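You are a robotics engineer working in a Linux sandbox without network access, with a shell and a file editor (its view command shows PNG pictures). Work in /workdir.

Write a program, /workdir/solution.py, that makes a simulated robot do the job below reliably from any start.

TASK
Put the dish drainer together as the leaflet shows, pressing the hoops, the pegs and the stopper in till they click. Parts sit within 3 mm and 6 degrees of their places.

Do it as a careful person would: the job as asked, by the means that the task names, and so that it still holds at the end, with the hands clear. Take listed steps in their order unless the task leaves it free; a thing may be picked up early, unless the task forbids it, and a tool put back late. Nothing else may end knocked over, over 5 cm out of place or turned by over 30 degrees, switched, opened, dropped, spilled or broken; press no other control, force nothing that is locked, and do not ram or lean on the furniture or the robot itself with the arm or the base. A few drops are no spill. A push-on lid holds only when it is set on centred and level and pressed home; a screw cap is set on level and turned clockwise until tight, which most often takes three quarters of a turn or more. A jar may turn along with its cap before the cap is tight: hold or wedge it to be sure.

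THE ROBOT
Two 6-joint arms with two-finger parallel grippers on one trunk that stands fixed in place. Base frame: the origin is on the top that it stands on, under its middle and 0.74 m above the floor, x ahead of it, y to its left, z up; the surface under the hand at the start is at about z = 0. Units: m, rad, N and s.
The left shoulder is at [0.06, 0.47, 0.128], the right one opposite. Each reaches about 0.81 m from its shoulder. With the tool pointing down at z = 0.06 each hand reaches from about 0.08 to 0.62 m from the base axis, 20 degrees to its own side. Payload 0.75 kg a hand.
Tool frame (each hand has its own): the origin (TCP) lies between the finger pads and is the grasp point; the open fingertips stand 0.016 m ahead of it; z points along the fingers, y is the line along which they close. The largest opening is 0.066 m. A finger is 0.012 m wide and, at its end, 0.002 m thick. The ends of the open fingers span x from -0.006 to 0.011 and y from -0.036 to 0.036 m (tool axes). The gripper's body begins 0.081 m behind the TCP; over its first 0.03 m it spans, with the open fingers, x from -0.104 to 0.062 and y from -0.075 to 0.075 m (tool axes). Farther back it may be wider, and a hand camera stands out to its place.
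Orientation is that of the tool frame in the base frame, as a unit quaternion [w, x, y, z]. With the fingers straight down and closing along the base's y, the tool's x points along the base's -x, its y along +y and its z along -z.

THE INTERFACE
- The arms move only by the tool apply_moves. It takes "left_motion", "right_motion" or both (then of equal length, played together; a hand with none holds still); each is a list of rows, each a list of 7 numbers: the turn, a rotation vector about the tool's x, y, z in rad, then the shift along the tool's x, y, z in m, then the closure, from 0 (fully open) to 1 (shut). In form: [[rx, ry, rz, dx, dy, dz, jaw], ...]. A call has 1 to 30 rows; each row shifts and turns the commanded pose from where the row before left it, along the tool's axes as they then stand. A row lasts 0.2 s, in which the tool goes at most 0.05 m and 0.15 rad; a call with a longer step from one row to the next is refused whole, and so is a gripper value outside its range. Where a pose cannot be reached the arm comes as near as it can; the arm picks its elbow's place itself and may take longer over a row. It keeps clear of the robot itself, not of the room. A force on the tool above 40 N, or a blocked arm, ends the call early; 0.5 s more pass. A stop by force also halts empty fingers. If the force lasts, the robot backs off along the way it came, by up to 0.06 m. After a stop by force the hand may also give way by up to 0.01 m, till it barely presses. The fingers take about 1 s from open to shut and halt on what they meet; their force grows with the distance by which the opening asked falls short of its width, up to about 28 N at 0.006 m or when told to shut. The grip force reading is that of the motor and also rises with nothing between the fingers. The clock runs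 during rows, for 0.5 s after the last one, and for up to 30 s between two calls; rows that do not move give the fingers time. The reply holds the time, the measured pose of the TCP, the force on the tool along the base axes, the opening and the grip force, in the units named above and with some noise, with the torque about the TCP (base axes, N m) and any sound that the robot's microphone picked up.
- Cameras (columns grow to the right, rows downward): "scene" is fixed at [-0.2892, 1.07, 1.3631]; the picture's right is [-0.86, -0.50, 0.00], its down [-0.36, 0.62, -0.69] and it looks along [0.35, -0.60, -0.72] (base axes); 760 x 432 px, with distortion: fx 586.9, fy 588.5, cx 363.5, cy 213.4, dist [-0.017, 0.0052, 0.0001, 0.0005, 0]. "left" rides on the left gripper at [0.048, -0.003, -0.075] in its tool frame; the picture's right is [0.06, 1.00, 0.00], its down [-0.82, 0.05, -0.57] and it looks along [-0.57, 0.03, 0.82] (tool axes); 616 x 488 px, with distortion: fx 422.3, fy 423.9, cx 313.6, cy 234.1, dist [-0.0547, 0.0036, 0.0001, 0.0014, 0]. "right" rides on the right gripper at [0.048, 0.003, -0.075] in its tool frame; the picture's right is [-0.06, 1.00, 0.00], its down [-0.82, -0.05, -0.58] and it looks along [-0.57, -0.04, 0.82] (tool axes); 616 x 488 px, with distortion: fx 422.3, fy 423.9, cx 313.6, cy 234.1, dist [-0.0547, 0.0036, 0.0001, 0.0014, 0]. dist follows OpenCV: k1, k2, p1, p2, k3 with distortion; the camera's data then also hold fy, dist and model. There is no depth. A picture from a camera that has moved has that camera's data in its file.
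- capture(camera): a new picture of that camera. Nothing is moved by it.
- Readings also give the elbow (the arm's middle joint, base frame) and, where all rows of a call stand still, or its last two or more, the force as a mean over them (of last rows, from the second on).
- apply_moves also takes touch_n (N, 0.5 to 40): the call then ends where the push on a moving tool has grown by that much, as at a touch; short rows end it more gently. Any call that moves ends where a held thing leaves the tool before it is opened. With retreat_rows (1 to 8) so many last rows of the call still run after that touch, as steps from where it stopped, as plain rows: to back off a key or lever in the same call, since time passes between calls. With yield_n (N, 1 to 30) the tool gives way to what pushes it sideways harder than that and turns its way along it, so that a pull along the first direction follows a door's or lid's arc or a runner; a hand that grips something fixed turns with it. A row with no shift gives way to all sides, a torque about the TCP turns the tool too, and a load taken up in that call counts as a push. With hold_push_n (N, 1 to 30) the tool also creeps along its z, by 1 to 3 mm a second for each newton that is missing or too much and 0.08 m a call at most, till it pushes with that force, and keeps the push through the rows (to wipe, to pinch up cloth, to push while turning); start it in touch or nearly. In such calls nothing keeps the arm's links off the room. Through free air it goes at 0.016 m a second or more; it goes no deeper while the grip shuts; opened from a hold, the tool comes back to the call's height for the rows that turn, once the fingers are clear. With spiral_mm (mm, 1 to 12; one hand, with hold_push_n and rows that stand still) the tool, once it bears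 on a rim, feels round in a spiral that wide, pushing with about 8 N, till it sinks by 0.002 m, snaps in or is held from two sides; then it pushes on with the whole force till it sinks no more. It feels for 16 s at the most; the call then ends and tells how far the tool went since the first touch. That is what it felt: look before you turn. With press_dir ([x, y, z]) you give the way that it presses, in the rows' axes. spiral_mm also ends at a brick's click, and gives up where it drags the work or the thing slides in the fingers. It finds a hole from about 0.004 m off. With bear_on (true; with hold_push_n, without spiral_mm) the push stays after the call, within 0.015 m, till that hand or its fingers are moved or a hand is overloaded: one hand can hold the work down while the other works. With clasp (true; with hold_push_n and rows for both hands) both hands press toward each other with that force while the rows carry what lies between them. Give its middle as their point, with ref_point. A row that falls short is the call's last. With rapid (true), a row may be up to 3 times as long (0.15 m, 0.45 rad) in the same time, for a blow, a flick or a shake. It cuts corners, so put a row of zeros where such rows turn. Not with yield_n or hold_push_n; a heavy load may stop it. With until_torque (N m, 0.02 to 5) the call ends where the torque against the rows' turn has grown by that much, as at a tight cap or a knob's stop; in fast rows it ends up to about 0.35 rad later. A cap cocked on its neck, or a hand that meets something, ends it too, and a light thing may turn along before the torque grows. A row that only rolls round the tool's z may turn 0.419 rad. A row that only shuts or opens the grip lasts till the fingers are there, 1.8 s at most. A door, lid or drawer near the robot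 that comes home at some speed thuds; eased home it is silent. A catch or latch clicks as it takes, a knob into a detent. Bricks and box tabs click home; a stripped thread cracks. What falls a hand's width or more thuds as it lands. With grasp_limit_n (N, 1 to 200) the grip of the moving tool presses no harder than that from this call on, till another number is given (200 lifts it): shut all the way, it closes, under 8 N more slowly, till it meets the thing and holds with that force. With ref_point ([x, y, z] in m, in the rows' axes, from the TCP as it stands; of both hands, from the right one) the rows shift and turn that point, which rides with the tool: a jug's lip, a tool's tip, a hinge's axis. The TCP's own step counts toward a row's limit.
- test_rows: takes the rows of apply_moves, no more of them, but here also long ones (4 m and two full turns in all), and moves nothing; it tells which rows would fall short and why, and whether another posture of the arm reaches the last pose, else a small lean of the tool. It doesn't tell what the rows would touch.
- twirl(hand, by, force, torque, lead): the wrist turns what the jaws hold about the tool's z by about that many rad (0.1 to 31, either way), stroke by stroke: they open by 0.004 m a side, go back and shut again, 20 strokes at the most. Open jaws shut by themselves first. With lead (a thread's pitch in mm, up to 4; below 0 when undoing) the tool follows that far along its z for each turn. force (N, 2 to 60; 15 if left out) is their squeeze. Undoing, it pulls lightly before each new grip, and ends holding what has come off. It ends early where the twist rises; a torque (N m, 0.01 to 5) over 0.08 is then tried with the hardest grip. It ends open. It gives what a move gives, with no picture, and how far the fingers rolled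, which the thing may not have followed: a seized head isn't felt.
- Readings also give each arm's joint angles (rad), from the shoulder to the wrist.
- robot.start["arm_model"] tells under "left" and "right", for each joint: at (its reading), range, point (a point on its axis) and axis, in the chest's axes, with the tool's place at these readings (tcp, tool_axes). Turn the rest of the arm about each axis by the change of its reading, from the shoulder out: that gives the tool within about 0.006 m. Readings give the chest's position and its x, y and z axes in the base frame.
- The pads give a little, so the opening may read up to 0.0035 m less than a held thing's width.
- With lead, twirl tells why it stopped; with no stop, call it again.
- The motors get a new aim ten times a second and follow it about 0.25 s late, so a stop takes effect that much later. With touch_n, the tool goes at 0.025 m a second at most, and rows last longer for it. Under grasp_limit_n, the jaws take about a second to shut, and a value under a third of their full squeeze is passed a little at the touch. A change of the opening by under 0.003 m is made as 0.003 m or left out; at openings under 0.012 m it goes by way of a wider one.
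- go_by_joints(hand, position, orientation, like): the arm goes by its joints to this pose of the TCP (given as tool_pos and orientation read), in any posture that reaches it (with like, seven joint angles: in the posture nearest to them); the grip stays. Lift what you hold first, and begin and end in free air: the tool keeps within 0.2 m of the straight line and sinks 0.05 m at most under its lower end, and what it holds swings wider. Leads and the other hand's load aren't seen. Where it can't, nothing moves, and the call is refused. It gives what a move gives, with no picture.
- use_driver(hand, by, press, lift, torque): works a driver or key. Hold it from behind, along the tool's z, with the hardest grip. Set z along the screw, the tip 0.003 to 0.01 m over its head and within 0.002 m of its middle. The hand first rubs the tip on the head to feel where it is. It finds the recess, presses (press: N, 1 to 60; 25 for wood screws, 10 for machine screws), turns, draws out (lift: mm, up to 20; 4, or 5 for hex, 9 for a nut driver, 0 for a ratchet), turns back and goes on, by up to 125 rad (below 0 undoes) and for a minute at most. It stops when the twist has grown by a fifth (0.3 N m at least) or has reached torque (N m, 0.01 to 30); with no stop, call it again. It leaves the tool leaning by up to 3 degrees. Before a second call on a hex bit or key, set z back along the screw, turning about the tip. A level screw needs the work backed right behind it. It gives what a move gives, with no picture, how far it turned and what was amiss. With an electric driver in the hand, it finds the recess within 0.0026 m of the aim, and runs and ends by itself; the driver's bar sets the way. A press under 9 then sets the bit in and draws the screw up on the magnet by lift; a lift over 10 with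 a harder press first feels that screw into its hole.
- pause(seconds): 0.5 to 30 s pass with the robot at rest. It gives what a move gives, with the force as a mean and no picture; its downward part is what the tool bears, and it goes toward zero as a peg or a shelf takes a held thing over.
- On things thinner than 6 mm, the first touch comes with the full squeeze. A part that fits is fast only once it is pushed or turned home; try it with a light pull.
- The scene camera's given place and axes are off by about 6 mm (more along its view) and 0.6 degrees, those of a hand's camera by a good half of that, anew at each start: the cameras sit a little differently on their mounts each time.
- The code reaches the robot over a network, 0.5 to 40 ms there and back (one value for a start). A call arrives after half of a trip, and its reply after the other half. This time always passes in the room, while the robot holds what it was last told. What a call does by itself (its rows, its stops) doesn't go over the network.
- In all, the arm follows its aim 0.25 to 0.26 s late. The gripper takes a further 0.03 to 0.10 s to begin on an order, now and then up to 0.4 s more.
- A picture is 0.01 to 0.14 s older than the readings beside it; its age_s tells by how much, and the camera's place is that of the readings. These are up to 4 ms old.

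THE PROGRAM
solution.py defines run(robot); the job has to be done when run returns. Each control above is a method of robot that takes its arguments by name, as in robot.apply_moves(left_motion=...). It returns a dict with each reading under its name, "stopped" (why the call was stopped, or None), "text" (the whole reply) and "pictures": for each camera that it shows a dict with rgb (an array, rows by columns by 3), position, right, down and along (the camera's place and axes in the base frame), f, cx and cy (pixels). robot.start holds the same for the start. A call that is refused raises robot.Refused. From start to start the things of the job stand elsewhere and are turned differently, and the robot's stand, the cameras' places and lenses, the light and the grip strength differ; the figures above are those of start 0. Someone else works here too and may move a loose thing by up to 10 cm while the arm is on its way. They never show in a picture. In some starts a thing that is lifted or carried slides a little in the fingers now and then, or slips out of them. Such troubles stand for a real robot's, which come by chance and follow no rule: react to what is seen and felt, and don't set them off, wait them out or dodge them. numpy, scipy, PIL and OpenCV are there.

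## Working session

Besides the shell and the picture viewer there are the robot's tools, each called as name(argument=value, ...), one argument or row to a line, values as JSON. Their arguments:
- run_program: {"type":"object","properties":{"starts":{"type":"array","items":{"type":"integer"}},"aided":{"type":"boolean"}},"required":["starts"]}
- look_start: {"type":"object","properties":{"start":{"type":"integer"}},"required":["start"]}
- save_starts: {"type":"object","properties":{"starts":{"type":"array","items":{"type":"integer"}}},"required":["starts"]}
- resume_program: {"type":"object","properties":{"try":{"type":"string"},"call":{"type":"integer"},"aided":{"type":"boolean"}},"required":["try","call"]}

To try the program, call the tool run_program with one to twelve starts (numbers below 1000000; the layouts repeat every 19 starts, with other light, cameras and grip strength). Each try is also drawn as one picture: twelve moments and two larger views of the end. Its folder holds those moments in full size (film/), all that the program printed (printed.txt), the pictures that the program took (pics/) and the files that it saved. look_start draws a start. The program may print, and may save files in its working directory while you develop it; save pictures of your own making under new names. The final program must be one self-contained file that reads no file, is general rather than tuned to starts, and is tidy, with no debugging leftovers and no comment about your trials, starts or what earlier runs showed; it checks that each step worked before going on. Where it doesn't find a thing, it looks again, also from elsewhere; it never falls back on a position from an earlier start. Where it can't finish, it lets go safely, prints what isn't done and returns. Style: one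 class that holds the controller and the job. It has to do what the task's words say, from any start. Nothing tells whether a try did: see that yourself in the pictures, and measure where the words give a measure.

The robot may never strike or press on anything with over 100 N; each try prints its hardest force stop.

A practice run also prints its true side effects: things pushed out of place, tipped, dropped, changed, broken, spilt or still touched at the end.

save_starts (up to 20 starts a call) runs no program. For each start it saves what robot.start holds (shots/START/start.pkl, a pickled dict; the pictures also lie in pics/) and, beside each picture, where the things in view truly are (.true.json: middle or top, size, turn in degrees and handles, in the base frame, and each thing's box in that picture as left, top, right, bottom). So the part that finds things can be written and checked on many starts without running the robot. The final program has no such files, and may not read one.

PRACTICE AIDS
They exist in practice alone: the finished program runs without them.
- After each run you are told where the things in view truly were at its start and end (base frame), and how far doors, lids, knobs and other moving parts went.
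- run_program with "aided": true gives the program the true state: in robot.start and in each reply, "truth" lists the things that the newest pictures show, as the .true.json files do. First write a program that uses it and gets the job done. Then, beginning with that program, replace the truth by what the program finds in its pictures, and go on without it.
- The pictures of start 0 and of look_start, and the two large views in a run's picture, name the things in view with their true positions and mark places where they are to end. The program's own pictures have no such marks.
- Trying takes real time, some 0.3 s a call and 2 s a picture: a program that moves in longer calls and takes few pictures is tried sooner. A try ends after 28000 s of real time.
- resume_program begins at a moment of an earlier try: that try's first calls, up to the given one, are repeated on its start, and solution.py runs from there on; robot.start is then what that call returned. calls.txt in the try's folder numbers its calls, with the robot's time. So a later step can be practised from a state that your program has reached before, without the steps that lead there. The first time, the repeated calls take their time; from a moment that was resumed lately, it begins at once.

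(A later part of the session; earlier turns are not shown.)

run_program(
  starts=[0,20,2,3,4,5,6,7,8,11],
  aided=true,
)

```text
start 0: the program ran to its end; ended at 486 s after 197 calls; force stops 0; side effects: dd peg0 is still touched; picture: runs/009_start0/film.png
truly, at the start (base frame, m): drainer base middle [0.387, 0.067, 0.018], turned -94.0 degrees; cutlery holder middle [0.324, -0.41, 0.054], turned 9.0 degrees; cutlery divider middle [0.343, -0.31, 0.066], turned -90.0 degrees; cutlery holder middle [0.445, -0.321, 0.057], turned 139.0 degrees; cutlery divider middle [0.273, -0.31, 0.066], turned -90.0 degrees; tall plate hoop middle [0.492, 0.39, 0.07], turned -8.0 degrees; tall plate hoop middle [0.448, 0.397, 0.07], turned -8.0 degrees; tall plate hoop middle [0.403, 0.403, 0.07], turned -8.0 degrees; low plate hoop middle [0.359, 0.409, 0.05], turned -8.0 degrees; low plate hoop middle [0.314, 0.415, 0.05], turned -8.0 degrees; low plate hoop middle [0.269, 0.422, 0.05], turned -8.0 degrees; low plate hoop middle [0.225, 0.428, 0.05], turned -8.0 degrees; glass peg middle [0.263, -0.187, 0.062], turned -90.0 degrees; glass peg middle [0.318, -0.187, 0.062], turned -90.0 degrees; glass peg middle [0.373, -0.187, 0.062], turned -90.0 degrees; glass peg middle [0.428, -0.187, 0.062], turned -90.0 degrees
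truly, at the end (base frame, m): drainer base middle [0.387, 0.067, 0.018], turned -94.0 degrees; cutlery holder middle [0.324, -0.41, 0.054], turned 9.0 degrees; cutlery divider middle [0.343, -0.31, 0.066], turned -90.0 degrees; cutlery holder middle [0.445, -0.321, 0.057], turned 139.0 degrees; cutlery divider middle [0.273, -0.31, 0.066], turned -90.0 degrees; tall plate hoop middle [0.492, 0.39, 0.07], turned -8.0 degrees; tall plate hoop middle [0.448, 0.397, 0.07], turned -8.0 degrees; tall plate hoop middle [0.403, 0.403, 0.07], turned -8.0 degrees; low plate hoop middle [0.359, 0.409, 0.05], turned -8.0 degrees; low plate hoop middle [0.314, 0.415, 0.05], turned -8.0 degrees; low plate hoop middle [0.269, 0.422, 0.05], turned -8.0 degrees; low plate hoop middle [0.225, 0.428, 0.05], turned -8.0 degrees; glass peg middle [0.212, 0.351, 0.278], turned -81.0 degrees; glass peg middle [0.318, -0.187, 0.062], turned -90.0 degrees; glass peg middle [0.373, -0.187, 0.062], turned -90.0 degrees; glass peg middle [0.428, -0.187, 0.062], turned -90.0 degrees
ue [ 0.46  0.07  0.1   0.83 -0.83  0.  ]
132 413s ===== peg
132 417s pick peg left 0.62 w13 at [-1.06  0.   41.06] tilt 45
136 429s refit peg 26 0.96 [1.39 0.91 1.58 0.14 0.05 0.  ]
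140 433s trim 4 [ 0.53  1.13 -0.08] [-0.08 -0.02 -0.16]
140 433s step [1.32 0.   0.   0.   3.68 1.99]
141 434s trim 3 [ 0.7  -0.4   0.03] [-0.32  0.06 -0.39]
141 434s at grip [ 0.66 -0.3   0.64  0.35 -0.07  0.43]
142 435s shut 0.0115 0.013000000000000001 27.9 [ 0.35 -0.31  0.52  0.3  -0.03  0.3 ]
148 456s anchor 76 0.85 [ 0.31 -0.29  0.42  0.01  0.08  0.03]
151 466s anchor 459 0.85 [ 0.54 -0.54 -0.26 -0.04  0.08  0.05]
153 471s anchor 283 0.73 [-0.02 -0.35 -0.5   0.06 -0.06 -0.04]
153 471s refit peg 60 0.47 [ 0.34  0.1  -2.13  0.72  0.21 -0.  ]
153 473s   search 62 0.48 [ 0.34  0.16 -2.99  0.79  0.16 -0.  ]
SETBACK the peg does not show in the fingers
158 492s anchor 171 0.72 [ 0.06  0.01  0.32 -0.07 -0.04 -0.01]
161 506s anchor 381 0.84 [ 0.42 -0.4  -0.29  0.02 -0.    0.04]
164 518s anchor 214 0.87 [ 0.18  0.13 -0.15 -0.05  0.01 -0.02]
164 518s refit peg 52 0.39 [-0.11  1.24 -2.19  3.72  1.22 -0.01]
164 520s   search 54 0.4 [  0.33   0.17 -27.83  -1.21  -1.08   0.  ]
SETBACK the peg does not show in the fingers
168 530s anchor 115 0.88 [ 0.13 -0.06  0.26 -0.04  0.06 -0.01]
171 542s anchor 415 0.87 [ 0.54 -0.38 -0.38 -0.01  0.05  0.04]
173 548s anchor 428 0.87 [ 0.52 -0.68 -0.1  -0.06  0.02  0.09]
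173 548s refit peg 58 0.48 [ 0.44 -0.71  0.55 -0.67 -0.02 -0.  ]
173 550s   search 57 0.47 [ 0.42 -0.75  0.55 -0.64 -0.01  0.  ]
SETBACK the peg does not show in the fingers
179 573s anchor 241 0.86 [ 0.26 -0.14 -0.29 -0.02 -0.24 -0.03]
183 593s anchor 306 0.82 [ 0.4  -0.47 -0.37 -0.02  0.06  0.02]
185 599s anchor 193 0.89 [ 0.39 -0.29 -0.37 -0.01 -0.03  0.08]
185 599s refit peg 49 0.4 [ 0.37 -1.13 -0.48 -0.56 -0.06 -0.  ]
185 600s   search 49 0.4 [ 0.38 -1.08 -0.69 -0.4  -0.15 -0.  ]
SETBACK the peg does not show in the fingers
191 620s anchor 239 0.9 [ 0.12 -0.22 -0.26 -0.05 -0.24 -0.03]
193 628s anchor 247 0.84 [ 0.54 -0.34 -0.41 -0.07 -0.06  0.07]
195 631s anchor 143 0.85 [ 0.35 -0.53 -0.21 -0.04 -0.11 -0.01]
195 631s refit peg 68 0.54 [ 0.42 -1.07 -0.31 -0.4   0.15 -0.  ]
195 633s   search 77 0.57 [  0.14   1.42 -28.34  -0.41   0.55  -0.  ]
SETBACK the peg does not show in the fingers
NOT DONE ['peg', 'peg', 'peg', 'peg', 'low hoop', 'low hoop', 'low hoop', 'low hoop', 'tall hoop', 'tall hoop', 'tall hoop', 'holder', 'holder', 'divider', 'divider']
maxrss MB 202 cpu 69.224330905

start 20: the program ran to its end; ended at 1433 s after 804 calls; force stops 0; side effects: none; picture: runs/009_start20/film.png
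truly, at the start (base frame, m): drainer base middle [0.271, 0.025, 0.018], turned 175.0 degrees; cutlery holder middle [0.443, -0.321, 0.057], turned -129.0 degrees; cutlery divider middle [0.296, -0.375, 0.066], turned -89.0 degrees; cutlery holder middle [0.467, -0.41, 0.057], turned 98.0 degrees; cutlery divider middle [0.226, -0.376, 0.066], turned -89.0 degrees; tall plate hoop middle [0.449, 0.324, 0.07], turned 4.0 degrees; tall plate hoop middle [0.404, 0.321, 0.07], turned 4.0 degrees; tall plate hoop middle [0.359, 0.317, 0.07], turned 4.0 degrees; low plate hoop middle [0.315, 0.314, 0.05], turned 4.0 degrees; low plate hoop middle [0.27, 0.31, 0.05], turned 4.0 degrees; low plate hoop middle [0.225, 0.307, 0.05], turned 4.0 degrees; low plate hoop middle [0.18, 0.304, 0.05], turned 4.0 degrees; glass peg middle [0.213, -0.254, 0.062], turned -89.0 degrees; glass peg middle [0.268, -0.252, 0.062], turned -89.0 degrees; glass peg middle [0.323, -0.251, 0.062], turned -89.0 degrees; glass peg middle [0.378, -0.25, 0.062], turned -89.0 degrees
truly, at the end (base frame, m): drainer base middle [0.271, 0.025, 0.018], turned 175.0 degrees; cutlery holder middle [0.136, 0.024, 0.054], turned 175.0 degrees; cutlery divider middle [0.137, 0.024, 0.067], turned 175.0 degrees; cutlery holder middle [0.144, 0.115, 0.054], turned 175.0 degrees; cutlery divider middle [0.144, 0.115, 0.067], turned 175.0 degrees; tall plate hoop middle [0.425, 0.062, 0.081], turned -5.0 degrees; tall plate hoop middle [0.355, 0.068, 0.081], turned 175.0 degrees; tall plate hoop middle [0.39, 0.065, 0.081], turned 175.0 degrees; low plate hoop middle [0.215, 0.08, 0.061], turned -5.0 degrees; low plate hoop middle [0.32, 0.071, 0.061], turned -5.0 degrees; low plate hoop middle [0.285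, 0.074, 0.061], turned -5.0 degrees; low plate hoop middle [0.25, 0.077, 0.061], turned -5.0 degrees; glass peg middle [0.211, -0.055, 0.073], turned -155.0 degrees; glass peg middle [0.276, -0.061, 0.073], turned 48.0 degrees; glass peg middle [0.408, -0.072, 0.073], turned 85.0 degrees; glass peg middle [0.342, -0.066, 0.073], turned -57.0 degrees
efit holder 110 0.77 [-0.54  1.13 -1.56  0.54 -0.04 -0.35]
776 1795s anchor 37 0.74 [ 0.08  0.01  0.06  0.    0.   -0.  ]
776 1795s anchor 32 0.71 [ 0.   -0.17 -0.17  0.01 -0.    0.  ]
776 1795s anchor 37 0.76 [-0.06 -0.   -0.08  0.   -0.   -0.  ]
776 1795s refit divider 125 0.81 [-0.3   0.46 -1.56 -0.48  0.02 -0.05]
777 1796s trim 12 [ 2.44 -2.3   0.05  2.48 -1.71  0.13] [-0.02 -0.28  0.28]
777 1796s step [ 2.95  0.    0.    0.   -3.71  0.  ]
778 1797s trim 11 [-1.51 -0.51  0.2  -1.49 -0.1   0.25] [ 0.09 -0.18  0.19]
778 1797s step [-1.85  0.    0.    0.    0.    0.  ]
779 1798s trim 10 [-1.74 -0.23  0.43 -1.73 -0.05  0.48] [ 0.   -0.17  0.08]
779 1798s step [-2.11  0.    0.    0.    0.    0.  ]
780 1800s trim 9 [1.15 0.84 0.63 1.18 1.28 0.71] [ 0.09 -0.28  0.2 ]
780 1800s step [ 1.66 -4.57  0.    0.    0.    3.62]
781 1801s trim 8 [-0.02 -0.99  0.5   0.01 -0.6   0.55] [-0.01 -0.17  0.18]
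782 1802s dip 4.263286619607648 2.4 [-1.22 -0.06 92.76 -0.39 -0.22 -0.51]
783 1804s dip -0.1493735280569397 0.3 [-1.23 -0.32 88.35 -1.07 -0.25 -0.44]
784 1806s sink 4.1 [ 0.79 -1.06 81.21 -0.17  0.04  0.04]
785 1808s sink 3.1 [ 0.45 -1.19 71.69 -0.25 -0.08  0.19]
786 1810s sink 4.6 [-0.16 -1.32 63.35 -0.25 -0.2   0.11]
787 1813s sink 4.0 [ 0.59  0.12 56.61  0.11 -0.19  0.11]
788 1815s sink 4.7 [ 0.97 -0.37 48.7   0.11 -0.19  0.03]
789 1817s sink 3.5 [ 1.3   0.1  40.58  0.1  -0.21 -0.16]
790 1819s sink 2.7 [-0.79 -0.12 32.44  0.02  0.24  0.13]
791 1822s sink 4.4 [ 0.02 -1.29 24.09 -0.11 -0.01 -0.05]
792 1824s sink 3.1 [ 0.35 -0.32 16.15  0.03 -0.02 -0.02]
793 1826s sink 4.1 [-0.22 -0.71  8.52  0.02 -0.04 -0.09]
794 1828s sink 4.2 [ 0.46 -0.79  1.81 -0.08 -0.05 -0.13]
795 1829s press 2.310445191509981 [ 0.2 -0.1  4.8] [-0.14  2.76  0.11  0.3  -2.76 -0.85] 6.8 [ 0.44 -0.28  0.81 -0.08 -0.06 -0.14]
796 1831s press 2.310445191509981 [-0.5  4.7  5.3] [-0.14  2.76  0.11  0.3  -2.76 -0.85] 6.8 [ 0.44 -0.28  0.81 -0.08 -0.06 -0.14]
797 1832s press 2.2441902265898355 [0.3 1.8 7.2] [-1.93  4.   -0.83  2.6  -0.72 -3.36] 6.8 [ 0.41 -0.46  0.74 -0.19  0.06 -0.12]
798 1834s press 2.1437808872775252 [-0.8  1.9 11.7] [-1.93  4.12 -0.63  2.63 -1.03 -3.45] 6.8 [ 0.41 -0.46  0.64 -0.19  0.06 -0.12]
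802 1840s anchor 99 0.7 [0.13 0.06 0.23 0.24 0.17 0.04]
802 1840s refit holder 49 0.82 [-0.33 -0.04 -0.4  -0.07 -0.09 -0.12]
802 1840s refit divider 22 0.92 [ 0.04  0.22  0.69 -0.32 -0.36 -0.02]
802 1840s check True [ 0.04  0.22  0.69 -0.32 -0.36 -0.02]
NOT DONE []
maxrss MB 206 cpu 94.391072288

start 2: the program ran to its end; ended at 1671 s after 1025 calls; force stops 2, the hardest at 40 N; side effects: none; picture: runs/009_start2/film.png
truly, at the start (base frame, m): drainer base middle [0.282, 0.068, 0.018], turned 12.0 degrees; cutlery holder middle [0.492, -0.369, 0.054], turned -132.0 degrees; cutlery divider middle [0.293, -0.31, 0.066], turned -90.0 degrees; cutlery holder middle [0.332, -0.408, 0.053], turned -85.0 degrees; cutlery divider middle [0.223, -0.31, 0.066], turned -90.0 degrees; tall plate hoop middle [0.455, 0.369, 0.07], turned -4.0 degrees; tall plate hoop middle [0.41, 0.373, 0.07], turned -4.0 degrees; tall plate hoop middle [0.366, 0.376, 0.07], turned -4.0 degrees; low plate hoop middle [0.321, 0.379, 0.05], turned -4.0 degrees; low plate hoop middle [0.276, 0.383, 0.05], turned -4.0 degrees; low plate hoop middle [0.231, 0.386, 0.05], turned -4.0 degrees; low plate hoop middle [0.186, 0.389, 0.05], turned -4.0 degrees; glass peg middle [0.213, -0.187, 0.062], turned -90.0 degrees; glass peg middle [0.268, -0.187, 0.062], turned -90.0 degrees; glass peg middle [0.323, -0.187, 0.062], turned -90.0 degrees; glass peg middle [0.378, -0.187, 0.062], turned -90.0 degrees
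truly, at the end (base frame, m): drainer base middle [0.282, 0.068, 0.018], turned 12.0 degrees; cutlery holder middle [0.411, 0.108, 0.054], turned 11.0 degrees; cutlery divider middle [0.41, 0.108, 0.067], turned -169.0 degrees; cutlery holder middle [0.431, 0.02, 0.054], turned -169.0 degrees; cutlery divider middle [0.431, 0.021, 0.067], turned 11.0 degrees; tall plate hoop middle [0.18, -0.005, 0.081], turned -168.0 degrees; tall plate hoop middle [0.214, 0.002, 0.081], turned -168.0 degrees; tall plate hoop middle [0.146, -0.012, 0.081], turned 12.0 degrees; low plate hoop middle [0.351, 0.031, 0.061], turned 12.0 degrees; low plate hoop middle [0.248, 0.009, 0.061], turned 12.0 degrees; low plate hoop middle [0.282, 0.017, 0.061], turned 12.0 degrees; low plate hoop middle [0.186, 0.389, 0.05], turned -4.0 degrees; glass peg middle [0.187, 0.134, 0.073], turned 18.0 degrees; glass peg middle [0.316, 0.162, 0.073], turned 21.0 degrees; glass peg middle [0.122, 0.121, 0.073], turned 3.0 degrees; drain stopper middle [0.414, -0.177, 0.021], turned 122.0 degrees
 2, the hardest at 40 N']
1004 2053s dip 4.464579390815598 2.7 [-0.05  0.55 92.98  0.11 -0.22 -0.28]
   # 1005 ['stops so far: 2, the hardest at 40 N']
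1005 2055s dip 1.7111314754065243 3.4 [-0.    0.63 90.23 -0.01  0.04 -0.22]
   # 1006 ['stops so far: 2, the hardest at 40 N']
1006 2056s dip -2.111466690605107 3.1 [ 0.01  0.29 86.4  -0.27  0.08 -0.44]
   # 1007 ['stops so far: 2, the hardest at 40 N']
1007 2059s sink 2.0 [ 0.32 -1.62 77.41 -0.07  0.01 -0.24]
   # 1008 ['stops so far: 2, the hardest at 40 N']
1008 2061s sink 3.3 [-0.93 -1.52 66.03 -0.23  0.28  0.02]
   # 1009 ['stops so far: 2, the hardest at 40 N']
1009 2064s sink 2.9 [-0.31 -0.66 60.6  -0.23  0.19  0.06]
   # 1010 ['stops so far: 2, the hardest at 40 N']
1010 2066s sink 2.9 [-1.   -0.89 52.59 -0.32  0.24  0.34]
   # 1011 ['stops so far: 2, the hardest at 40 N']
1011 2068s sink 2.9 [ 0.38 -1.39 44.67 -0.35 -0.07  0.17]
   # 1012 ['stops so far: 2, the hardest at 40 N']
1012 2071s sink 3.7 [ 0.05 -1.78 38.07 -0.34 -0.03  0.22]
   # 1013 ['stops so far: 2, the hardest at 40 N']
1013 2074s sink 3.9 [-0.71 -1.72 30.97 -0.28  0.   -0.08]
   # 1014 ['stops so far: 2, the hardest at 40 N']
1014 2077s sink 2.4 [ 0.   -1.59 18.72 -0.16  0.06  0.06]
   # 1015 ['stops so far: 2, the hardest at 40 N']
1015 2079s sink 3.4 [ 0.05 -1.36 14.98  0.02 -0.03 -0.32]
   # 1016 ['stops so far: 2, the hardest at 40 N']
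1016 2082s sink 3.5 [ 0.53 -0.6   6.28  0.13 -0.14 -0.2 ]
   # 1017 ['stops so far: 2, the hardest at 40 N']
1017 2085s sink 5.1 [ 1.38 -0.12  2.06  0.08 -0.22 -0.07]
   # 1018 ['stops so far: 2, the hardest at 40 N']
1018 2086s press 3.5313195196361566 [-0.2  0.9  5.8] [0. 0. 0. 0. 0. 0.] 7.0 [ 1.38 -0.12  2.06  0.08 -0.22 -0.07]
   # 1019 ['stops so far: 2, the hardest at 40 N']
1019 2088s press 3.3526697947449233 [ 1.   4.7 12.7] [ 0.4   0.5   1.88 -6.23 -3.15  3.1 ] 7.0 [ 2.21 -0.07  1.89  0.   -0.46  0.04]
   # 1020 ['stops so far: 2, the hardest at 40 N']
   # 1021 ['stops so far: 2, the hardest at 40 N']
   # 1022 ['stops so far: 2, the hardest at 40 N']
1023 2095s anchor 62 0.57 [ 0.31  0.18  0.76 -0.1  -0.06  0.06]
1023 2095s refit holder 51 0.88 [ 0.19  0.05  0.15 -0.2   0.02  0.23]
1023 2095s refit divider 19 0.76 [-0.25 -0.34  0.26 -0.01 -0.43  0.14]
1023 2095s check True [-0.25 -0.34  0.26 -0.01 -0.43  0.14]
   # 1024 ['stops so far: 2, the hardest at 40 N']
   # 1025 ['stops so far: 2, the hardest at 40 N']
NOT DONE ['stopper', 'low hoop', 'low hoop']
maxrss MB 203 cpu 99.658866068

start 3: the program ran to its end; ended at 533 s after 282 calls; force stops 0; side effects: dd hoop board is still touched; picture: runs/009_start3/film.png
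truly, at the start (base frame, m): drainer base middle [0.34, 0.019, 0.018], turned -86.0 degrees; cutlery holder middle [0.272, -0.462, 0.053], turned -174.0 degrees; cutlery divider middle [0.293, -0.36, 0.066], turned -90.0 degrees; cutlery holder middle [0.377, -0.459, 0.054], turned -12.0 degrees; cutlery divider middle [0.223, -0.36, 0.066], turned -90.0 degrees; tall plate hoop middle [0.464, 0.351, 0.07], turned 6.0 degrees; tall plate hoop middle [0.42, 0.347, 0.07], turned 6.0 degrees; tall plate hoop middle [0.375, 0.342, 0.07], turned 6.0 degrees; low plate hoop middle [0.33, 0.337, 0.05], turned 6.0 degrees; low plate hoop middle [0.285, 0.333, 0.05], turned 6.0 degrees; low plate hoop middle [0.241, 0.328, 0.05], turned 6.0 degrees; low plate hoop middle [0.196, 0.323, 0.05], turned 6.0 degrees; glass peg middle [0.213, -0.237, 0.062], turned -90.0 degrees; glass peg middle [0.268, -0.237, 0.062], turned -90.0 degrees; glass peg middle [0.323, -0.237, 0.062], turned -90.0 degrees; glass peg middle [0.378, -0.237, 0.062], turned -90.0 degrees
truly, at the end (base frame, m): drainer base middle [0.34, 0.019, 0.018], turned -86.0 degrees; cutlery holder middle [0.143, -0.301, 0.033], turned 0.0 degrees; cutlery divider middle [0.305, -0.064, 0.03], turned -14.0 degrees; cutlery holder middle [0.32, -0.191, 0.049], turned 67.0 degrees; cutlery divider middle [0.221, -0.502, 0.057], turned 89.0 degrees; tall plate hoop middle [0.426, 0.293, 0.07], turned -5.0 degrees; tall plate hoop middle [0.274, 0.199, 0.05], turned -54.0 degrees; tall plate hoop middle [0.336, 0.302, 0.07], turned -5.0 degrees; low plate hoop middle [0.293, 0.306, 0.05], turned -5.0 degrees; low plate hoop middle [0.241, 0.241, 0.044], turned -18.0 degrees; low plate hoop middle [0.201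, 0.314, 0.05], turned -5.0 degrees; low plate hoop middle [0.157, 0.319, 0.05], turned -5.0 degrees; glass peg middle [0.213, -0.237, 0.062], turned -90.0 degrees; glass peg middle [0.262, -0.233, 0.061], turned -96.0 degrees; glass peg middle [0.323, -0.245, 0.062], turned -86.0 degrees; glass peg middle [0.406, -0.042, 0.059], turned -96.0 degrees
 0.18  0.23 -0.02  0.42  0.14]
SETBACK the tall hoop is not where it was
145 399s pick peg right 0.0 w13 at [-1.5  0.  40. ] tilt 0
149 407s refit peg 49 0.98 [-0.44 -0.25  0.05 -0.15  0.16  0.  ]
153 411s trim 4 [ 0.15 -0.12  0.24] [ 0.14 -0.16  0.09]
153 411s at grip [ 0.2  -0.13  0.29 -0.15  0.18 -0.1 ]
154 412s shut 0.0115 0.013000000000000001 32.9 [ 0.1  -0.13 -0.93 -0.14  0.01 -0.43]
DROP peg [ 0.41 -0.04  0.14] 0.7583700913106819
SETBACK the right arm cannot reach along its way
158 428s pick holder right 0.02 w54 at [ 0.  -1.5 28. ] tilt 0
162 438s refit holder 52 0.87 [-0.15  0.21  0.25  0.69 -0.23 -0.01]
166 442s trim 4 [-0.86  0.24 -0.06] [-0.18 -0.08  0.1 ]
166 442s at grip [ 0.07 -1.06 -0.26  0.19  0.09 -0.11]
167 444s shut 0.0529 0.054 32.7 [-0.53 -0.09 -1.47  0.01  0.12 -0.18]
DROP holder [ 0.36 -0.16  0.14] 0.8689188936460801
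184 475s pick divider right 0.16 w8 at [ 1.5  0.  52. ] tilt 0
187 479s refit divider 28 0.78 [ 0.06 -0.38  0.01  0.05  0.25 -0.32]
191 483s trim 4 [-0.38 -0.01 -0.04] [-0.02 -0.21 -0.02]
191 483s at grip [ 0.01 -0.46 -0.04  0.02  0.24  0.03]
192 484s shut 0.0069 0.008 33.0 [ 0.02 -0.47 -0.35 -0.07  0.16  0.02]
DROP divider [ 0.35 -0.15  0.15] 0.8481079983350777
207 514s pick low hoop left 0.07 w12 at [ 0.  -1.5 37. ] tilt 0
211 522s refit low hoop 11 0.85 [ 1.15  0.18  0.24 -0.66  2.85  0.06]
SETBACK the low hoop is not where it was
211 522s pick tall hoop left 0.09 w12 at [ 0.   1.5 57. ] tilt 0
215 531s refit tall hoop 18 0.82 [ 0.28  0.13  0.16 -0.04  0.33  0.01]
219 534s trim 4 [-0.31 -0.8   0.28] [ 0.06 -0.05 -0.03]
219 534s at grip [-0.91 -0.45  0.34 -0.06  0.05  0.03]
220 536s shut 0.011 0.012 33.8 [-0.91 -0.65 -0.06 -0.06  0.05  0.03]
DROP tall hoop [0.28 0.17 0.15] 0.9867301373832064
235 585s pick divider right 0.21 w8 at [ 1.5  0.  52. ] tilt 0
239 595s refit divider 26 0.76 [-0.23 -0.56  0.14 -0.17  0.33 -0.07]
243 600s trim 4 [0.21 0.18 0.03] [-0.13 -0.08  0.28]
243 600s at grip [ 0.23  0.23  0.04  0.14  0.08 -0.31]
244 602s shut 0.0069 0.008 33.0 [ 0.13  0.14 -0.26  0.14  0.08 -0.31]
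DROP divider [ 0.22 -0.36  0.11] 0.0
258 654s pick holder right 0.1 w54 at [ 0.  -1.5 28. ] tilt 0
262 682s refit holder 53 0.88 [-0.38 -0.23  0.09  0.54  0.18 -0.27]
266 698s trim 4 [-0.   -0.11  0.39] [ 0.12  0.02 -0.09]
266 698s at grip [ 0.13 -0.05  0.47 -0.13 -0.02  0.1 ]
267 702s shut 0.0529 0.054 32.7 [ 0.34  0.77 -0.03  0.13 -0.11  0.18]
DROP holder [ 0.27 -0.29  0.16] 0.5241786986636483
maxrss MB 203 cpu 50.482633855

start 4: the program ran to its end; ended at 438 s after 177 calls; force stops 0; side effects: dd peg1 is still touched; picture: runs/009_start4/film.png
truly, at the start (base frame, m): drainer base middle [0.373, 0.055, 0.018], turned -93.0 degrees; cutlery holder middle [0.486, -0.242, 0.057], turned 80.0 degrees; cutlery divider middle [0.345, -0.314, 0.066], turned -87.0 degrees; cutlery holder middle [0.374, -0.385, 0.057], turned 75.0 degrees; cutlery divider middle [0.275, -0.317, 0.066], turned -87.0 degrees; tall plate hoop middle [0.515, 0.383, 0.07], turned -5.0 degrees; tall plate hoop middle [0.47, 0.387, 0.07], turned -5.0 degrees; tall plate hoop middle [0.426, 0.391, 0.07], turned -5.0 degrees; low plate hoop middle [0.381, 0.395, 0.05], turned -5.0 degrees; low plate hoop middle [0.336, 0.399, 0.05], turned -5.0 degrees; low plate hoop middle [0.291, 0.403, 0.05], turned -5.0 degrees; low plate hoop middle [0.246, 0.407, 0.05], turned -5.0 degrees; glass peg middle [0.259, -0.195, 0.062], turned -87.0 degrees; glass peg middle [0.314, -0.192, 0.062], turned -87.0 degrees; glass peg middle [0.369, -0.189, 0.062], turned -87.0 degrees; glass peg middle [0.424, -0.187, 0.062], turned -87.0 degrees
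truly, at the end (base frame, m): drainer base middle [0.373, 0.055, 0.018], turned -93.0 degrees; cutlery holder middle [0.486, -0.242, 0.057], turned 80.0 degrees; cutlery divider middle [0.345, -0.314, 0.066], turned -87.0 degrees; cutlery holder middle [0.374, -0.385, 0.057], turned 75.0 degrees; cutlery divider middle [0.275, -0.317, 0.066], turned -87.0 degrees; tall plate hoop middle [0.515, 0.383, 0.07], turned -5.0 degrees; tall plate hoop middle [0.47, 0.387, 0.07], turned -5.0 degrees; tall plate hoop middle [0.426, 0.391, 0.07], turned -5.0 degrees; low plate hoop middle [0.381, 0.395, 0.05], turned -5.0 degrees; low plate hoop middle [0.336, 0.399, 0.05], turned -5.0 degrees; low plate hoop middle [0.291, 0.403, 0.05], turned -5.0 degrees; low plate hoop middle [0.246, 0.407, 0.05], turned -5.0 degrees; glass peg middle [0.259, -0.195, 0.062], turned -87.0 degrees; glass peg middle [0.194, 0.353, 0.276], turned -54.0 degrees; glass peg middle [0.369, -0.189, 0.062], turned -87.0 degrees; glass peg middle [0.424, -0.187, 0.062], turned -87.0 degrees
-0.06  0.17  0.2  -0.24 -0.  ]
116 404s ===== peg
116 408s pick peg left 0.88 w13 at [-1.06  0.   41.06] tilt 45
120 419s refit peg 26 0.96 [ 0.55  0.4  -1.32 -0.21 -0.06  0.  ]
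124 424s trim 4 [1.1  0.35 0.74] [ 0.01  0.31 -0.23]
124 424s step [0.   0.   3.22 0.   0.   0.  ]
125 425s trim 3 [-0.83  0.41 -0.45] [-0.24  0.22 -0.21]
125 425s at grip [-0.6   0.17 -1.07  0.27 -0.24  0.23]
126 426s shut 0.0115 0.013000000000000001 32.5 [-1.33  1.21 -2.    0.57 -0.02  0.24]
132 450s anchor 123 0.84 [ 0.39 -0.2  -0.1  -0.06 -0.08 -0.04]
135 466s anchor 331 0.83 [ 0.23  0.01  0.15  0.05 -0.02  0.12]
137 471s anchor 298 0.85 [0.13 0.36 0.14 0.13 0.01 0.01]
137 471s refit peg 40 0.34 [ 0.46 -0.43  0.45  1.41 -0.16  0.01]
137 472s   search 41 0.34 [ 0.46 -0.54  0.73  1.26 -0.25  0.01]
SETBACK the peg does not show in the fingers
143 493s anchor 134 0.85 [ 0.52 -0.18 -0.32  0.04 -0.06 -0.06]
145 502s anchor 346 0.87 [ 0.04 -0.05 -0.01  0.13 -0.11 -0.02]
147 506s anchor 327 0.9 [ 0.45 -0.05 -0.45  0.05 -0.09 -0.08]
147 506s refit peg 53 0.43 [ 0.45 -0.81  1.01  0.1  -0.52  0.  ]
147 507s   search 69 0.51 [  0.69  -1.75 -12.6   -0.34  -1.23   0.01]
SETBACK the peg does not show in the fingers
151 520s anchor 124 0.81 [ 0.06 -0.13  0.05  0.03 -0.04 -0.07]
153 528s anchor 358 0.91 [ 0.27 -0.2  -0.15  0.06 -0.09 -0.02]
155 531s anchor 140 0.8 [ 0.25 -0.08  0.24  0.08 -0.25 -0.03]
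155 531s refit peg 46 0.36 [ 0.31 -0.84  0.88  0.65 -0.55 -0.  ]
155 533s   search 48 0.36 [  0.42  -0.78 -28.17   0.95  -0.07  -0.  ]
SETBACK the peg does not show in the fingers
160 547s anchor 185 0.78 [ 0.33  0.02  0.38  0.01  0.06 -0.11]
163 559s anchor 381 0.9 [ 0.45  0.19  0.46  0.14 -0.1   0.02]
165 563s anchor 293 0.77 [ 0.54  0.25  0.17  0.19 -0.16 -0.07]
165 563s refit peg 68 0.51 [ 0.76 -2.26 -2.18 -0.17 -0.85 -0.  ]
165 565s   search 69 0.54 [  0.61  -0.24 -27.18  -0.05  -0.75  -0.  ]
SETBACK the peg does not show in the fingers
170 584s anchor 177 0.83 [ 0.66 -0.34  0.23 -0.1   0.05 -0.13]
173 596s anchor 228 0.89 [ 0.33  0.04 -0.21  0.05 -0.12 -0.02]
175 602s anchor 157 0.63 [ 0.04 -0.08  0.26 -0.2  -0.19 -0.01]
175 602s refit peg 59 0.46 [ 0.27  1.64 -0.01 -0.53 -1.04 -0.  ]
175 604s   search 59 0.44 [  0.76   1.08 -27.64   0.34  -1.61  -0.04]
SETBACK the peg does not show in the fingers
NOT DONE ['peg', 'peg', 'peg', 'peg', 'low hoop', 'low hoop', 'low hoop', 'low hoop', 'tall hoop', 'tall hoop', 'tall hoop', 'holder', 'holder', 'divider', 'divider']
maxrss MB 203 cpu 68.01263089

start 5: the program ran to its end; ended at 1461 s after 788 calls; force stops 0; side effects: none; picture: runs/009_start5/film.png
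truly, at the start (base frame, m): drainer base middle [0.378, 0.081, 0.018], turned -91.0 degrees; cutlery holder middle [0.513, -0.224, 0.057], turned 133.0 degrees; cutlery divider middle [0.343, -0.31, 0.066], turned -90.0 degrees; cutlery holder middle [0.306, -0.408, 0.054], turned 104.0 degrees; cutlery divider middle [0.273, -0.31, 0.066], turned -90.0 degrees; tall plate hoop middle [0.503, 0.396, 0.07], turned -4.0 degrees; tall plate hoop middle [0.458, 0.399, 0.07], turned -4.0 degrees; tall plate hoop middle [0.413, 0.402, 0.07], turned -4.0 degrees; low plate hoop middle [0.368, 0.406, 0.05], turned -4.0 degrees; low plate hoop middle [0.323, 0.409, 0.05], turned -4.0 degrees; low plate hoop middle [0.278, 0.412, 0.05], turned -4.0 degrees; low plate hoop middle [0.233, 0.415, 0.05], turned -4.0 degrees; glass peg middle [0.263, -0.187, 0.062], turned -90.0 degrees; glass peg middle [0.318, -0.187, 0.062], turned -90.0 degrees; glass peg middle [0.373, -0.187, 0.062], turned -90.0 degrees; glass peg middle [0.428, -0.187, 0.062], turned -90.0 degrees
truly, at the end (base frame, m): drainer base middle [0.378, 0.081, 0.018], turned -91.0 degrees; cutlery holder middle [0.387, -0.053, 0.054], turned -92.0 degrees; cutlery divider middle [0.387, -0.053, 0.067], turned 88.0 degrees; cutlery holder middle [0.297, -0.052, 0.054], turned 88.0 degrees; cutlery divider middle [0.297, -0.052, 0.067], turned -92.0 degrees; tall plate hoop middle [0.33, 0.162, 0.081], turned -91.0 degrees; tall plate hoop middle [0.33, 0.197, 0.081], turned 89.0 degrees; tall plate hoop middle [0.331, 0.232, 0.081], turned 89.0 degrees; low plate hoop middle [0.326, 0.022, 0.061], turned 89.0 degrees; low plate hoop middle [0.328, 0.092, 0.061], turned 89.0 degrees; low plate hoop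 middle [0.327, 0.057, 0.061], turned -92.0 degrees; glass peg middle [0.262, -0.187, 0.062], turned -90.0 degrees; glass peg middle [0.463, 0.092, 0.073], turned -2.0 degrees; drain stopper middle [0.467, -0.056, 0.023], turned 58.0 degrees; hoop board middle [0.368, 0.406, 0.016], turned -94.0 degrees; cup board middle [0.372, -0.275, 0.016], turned -90.0 degrees
0.17]
752 1748s dip 3.746848012292081 0.4 [ 0.02 -0.91 92.26 -0.29 -0.36  0.01]
753 1749s dip 3.659919821281943 3.5 [ 0.07 -1.17 92.17 -0.37 -0.44  0.02]
754 1751s dip 3.559899188548071 4.5 [ 0.07 -1.17 92.07 -0.37 -0.44  0.02]
755 1753s dip 3.559692984171983 15.3 [-0.03 -1.08 92.07 -0.37 -0.44  0.02]
755 1753s blocked 1
759 1761s anchor 1 1.0 [-0.   -0.16  0.19 -0.03  0.03  0.02]
762 1771s anchor 158 0.73 [ 0.01 -0.16 -0.15  0.05 -0.18 -0.1 ]
764 1776s anchor 27 0.68 [-0.66  0.03 -0.41 -0.   -0.05 -0.06]
764 1776s refit holder 106 0.73 [ 0.02 -0.35  0.14  0.03  0.02  0.02]
764 1776s anchor 36 0.67 [ 0.06  0.09 -0.02 -0.    0.    0.  ]
764 1776s anchor 32 0.8 [ 0.4  -0.05  0.22  0.    0.02  0.  ]
764 1776s anchor 43 0.86 [-0.06  0.12  0.04 -0.01 -0.01 -0.  ]
764 1776s refit divider 138 0.84 [-0.54  0.17  0.24 -0.43 -0.04  0.19]
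765 1777s trim 12 [-0.65 -1.   -0.58 -0.58 -0.98 -0.61] [-0.13  0.14 -0.03]
765 1777s step [0.   0.   2.22 0.   0.   0.  ]
766 1778s trim 11 [-0.65 -1.   -0.58 -0.58 -0.98 -0.61] [-0.13  0.14 -0.03]
766 1778s step [0.   0.   2.22 0.   0.   0.  ]
767 1779s trim 10 [-0.7  -1.31 -0.28 -0.63 -1.3  -0.31] [-0.13  0.14 -0.03]
767 1779s step [0.   0.   2.63 0.   0.   0.  ]
768 1781s trim 9 [ 0.41  0.2  -0.14  0.46  0.22 -0.18] [-0.13  0.14 -0.02]
769 1782s dip 3.7717366690132037 0.7 [-0.33 -0.84 92.28 -0.52 -0.15  0.02]
770 1783s dip -0.5867860553220305 -2.4 [-0.06 -0.8  87.92 -0.7  -0.63  0.01]
771 1786s sink 4.5 [-0.93 -0.41 80.59  0.05 -0.1  -0.06]
772 1789s sink 4.3 [-0.96  0.17 72.48  0.06  0.07 -0.1 ]
773 1791s sink 4.4 [-0.56 -0.04 64.78  0.06  0.23 -0.15]
774 1792s sink 4.2 [ 0.28 -0.28 53.82 -0.11  0.08 -0.2 ]
775 1794s sink 3.2 [ 0.34 -0.84 48.51 -0.03 -0.01  0.1 ]
776 1796s sink 4.0 [ 0.41 -0.04 41.01 -0.02  0.16  0.06]
777 1799s sink 4.4 [-0.09  0.1  32.39  0.06  0.07  0.02]
778 1801s sink 3.4 [-0.32 -0.6  23.59  0.07  0.06 -0.02]
779 1805s sink 4.8 [-0.03 -0.1  16.59  0.07  0.06 -0.05]
780 1807s sink 3.1 [ 0.42 -0.58  8.3   0.08  0.06 -0.09]
781 1809s sink 5.1 [ 0.13 -0.48  1.3   0.08  0.05 -0.12]
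782 1811s press 2.6800801811625985 [0.3 1.5 9.9] [ 0.39 -0.15  0.66 -0.71 -2.38  0.56] 6.8 [-0.31 -0.22  1.18  0.17  0.13 -0.12]
786 1816s anchor 26 0.65 [-0.74 -0.13 -0.32 -0.01 -0.04 -0.1 ]
786 1816s refit holder 39 0.75 [-0.85 -0.54  0.37  0.01 -0.11 -0.1 ]
786 1816s refit divider 23 1.0 [ 0.04 -0.48  0.28  0.5  -0.1   0.24]
786 1816s check True [ 0.04 -0.48  0.28  0.5  -0.1   0.24]
NOT DONE ['peg']
maxrss MB 203 cpu 98.820943783

start 6: the program ran to its end; ended at 413 s after 174 calls; force stops 0; side effects: dd peg2 is still touched; picture: runs/009_start6/film.png
truly, at the start (base frame, m): drainer base middle [0.255, 0.068, 0.018], turned 83.0 degrees; cutlery holder middle [0.452, -0.297, 0.057], turned 112.0 degrees; cutlery divider middle [0.3, -0.353, 0.066], turned -81.0 degrees; cutlery holder middle [0.358, -0.327, 0.057], turned 110.0 degrees; cutlery divider middle [0.231, -0.364, 0.066], turned -81.0 degrees; tall plate hoop middle [0.466, 0.402, 0.07], turned 5.0 degrees; tall plate hoop middle [0.421, 0.398, 0.07], turned 5.0 degrees; tall plate hoop middle [0.377, 0.393, 0.07], turned 5.0 degrees; low plate hoop middle [0.332, 0.389, 0.05], turned 5.0 degrees; low plate hoop middle [0.287, 0.385, 0.05], turned 5.0 degrees; low plate hoop middle [0.242, 0.381, 0.05], turned 5.0 degrees; low plate hoop middle [0.197, 0.376, 0.05], turned 5.0 degrees; glass peg middle [0.203, -0.244, 0.062], turned -81.0 degrees; glass peg middle [0.257, -0.235, 0.062], turned -81.0 degrees; glass peg middle [0.311, -0.227, 0.062], turned -81.0 degrees; glass peg middle [0.366, -0.219, 0.062], turned -81.0 degrees
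truly, at the end (base frame, m): drainer base middle [0.255, 0.068, 0.018], turned 83.0 degrees; cutlery holder middle [0.452, -0.297, 0.057], turned 112.0 degrees; cutlery divider middle [0.3, -0.353, 0.066], turned -81.0 degrees; cutlery holder middle [0.358, -0.327, 0.057], turned 110.0 degrees; cutlery divider middle [0.231, -0.364, 0.066], turned -81.0 degrees; tall plate hoop middle [0.466, 0.402, 0.07], turned 5.0 degrees; tall plate hoop middle [0.421, 0.398, 0.07], turned 5.0 degrees; low plate hoop middle [0.332, 0.389, 0.05], turned 5.0 degrees; low plate hoop middle [0.287, 0.385, 0.05], turned 5.0 degrees; low plate hoop middle [0.242, 0.381, 0.05], turned 5.0 degrees; low plate hoop middle [0.197, 0.376, 0.05], turned 5.0 degrees; glass peg middle [0.203, -0.244, 0.062], turned -81.0 degrees; glass peg middle [0.257, -0.235, 0.062], turned -81.0 degrees; glass peg middle [0.224, -0.333, 0.264], turned -49.0 degrees; glass peg middle [0.366, -0.219, 0.062], turned -81.0 degrees; drain stopper middle [0.179, 0.214, 0.023], turned -158.0 degrees
  0.48 -0.07  0.08  0.09]
119 404s refit stopper 33 0.94 [ 0.15  0.12  0.16  0.33 -0.14  0.  ]
119 404s check True [ 0.15  0.12  0.16  0.33 -0.14  0.  ]
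119 404s ===== peg
119 408s pick peg right 0.0 w13 at [ 1.5  0.  40. ] tilt 0
123 420s refit peg 48 0.96 [-0.11  0.4   0.21 -0.28  0.29  0.  ]
127 424s trim 4 [-0.14 -0.13  0.64] [ 0.18 -0.15 -0.17]
127 424s at grip [-0.16  0.16  0.77 -0.19  0.17  0.19]
128 425s shut 0.0115 0.013000000000000001 33.4 [ 0.34  0.46  0.16 -0.06 -0.05  0.08]
134 446s anchor 136 0.86 [ 0.26 -0.03  0.45  0.    0.15 -0.01]
136 451s anchor 208 0.87 [ 0.3  -0.09 -0.07  0.03  0.28 -0.02]
138 456s anchor 186 0.88 [ 0.24 -0.07  0.18 -0.09  0.06  0.03]
138 456s refit peg 51 0.4 [-0.19  0.04  1.24 -0.7   0.75  0.  ]
138 457s   search 52 0.41 [-0.19  0.04  1.22 -0.73  0.76  0.  ]
SETBACK the peg does not show in the fingers
142 466s anchor 111 0.84 [0.16 0.18 0.77 0.09 0.07 0.1 ]
144 474s anchor 137 0.87 [ 0.19  0.36  0.63  0.03  0.07 -0.  ]
146 479s anchor 146 0.75 [ 0.3  -0.06  0.07  0.06  0.17 -0.02]
146 479s refit peg 57 0.43 [ 0.03 -0.1   0.63 -0.7   0.5  -0.  ]
146 480s   search 57 0.43 [ 0.02 -0.11  0.64 -0.71  0.52 -0.  ]
SETBACK the peg does not show in the fingers
150 490s anchor 143 0.89 [ 0.28  0.08  0.4   0.11  0.18 -0.04]
153 498s anchor 166 0.88 [-0.    0.42  0.52 -0.    0.14  0.04]
155 505s anchor 166 0.85 [ 0.21  0.01  0.33  0.09  0.1  -0.02]
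155 505s refit peg 37 0.25 [-0.   -0.34  0.44 -0.21  0.27 -0.  ]
155 506s   search 41 0.28 [ 0.38  0.18  1.06 -0.96  0.83 -0.  ]
SETBACK the peg does not show in the fingers
159 515s anchor 140 0.84 [ 0.23 -0.19  0.27 -0.02  0.18 -0.05]
162 526s anchor 69 0.85 [-0.29  0.09  0.58 -0.02 -0.02  0.03]
164 530s anchor 50 0.88 [-0.06  0.15  0.32  0.09  0.14  0.02]
164 530s refit peg 39 0.25 [-0.32 -0.86  0.43 -0.69  0.63 -0.  ]
164 531s   search 36 0.26 [  3.09   1.08 -25.36   0.09  -0.32   0.  ]
SETBACK the peg does not show in the fingers
168 541s anchor 92 0.92 [0.14 0.08 0.39 0.06 0.08 0.01]
170 548s anchor 37 0.73 [ 0.34  0.1   0.09 -0.12  0.11  0.05]
172 553s anchor 126 0.75 [ 0.56 -0.24  0.53  0.05  0.21 -0.07]
172 553s refit peg 42 0.29 [ 0.67  0.32  1.17 -1.18  0.94 -0.  ]
172 555s   search 40 0.29 [  0.78   0.47 -26.17   0.61  -0.22  -0.  ]
SETBACK the peg does not show in the fingers
NOT DONE ['peg', 'peg', 'peg', 'peg', 'low hoop', 'low hoop', 'low hoop', 'low hoop', 'tall hoop', 'tall hoop', 'tall hoop', 'holder', 'holder', 'divider', 'divider']
maxrss MB 202 cpu 64.906067695

start 7: the program ran to its end; ended at 596 s after 302 calls; force stops 0; side effects: none; picture: runs/009_start7/film.png
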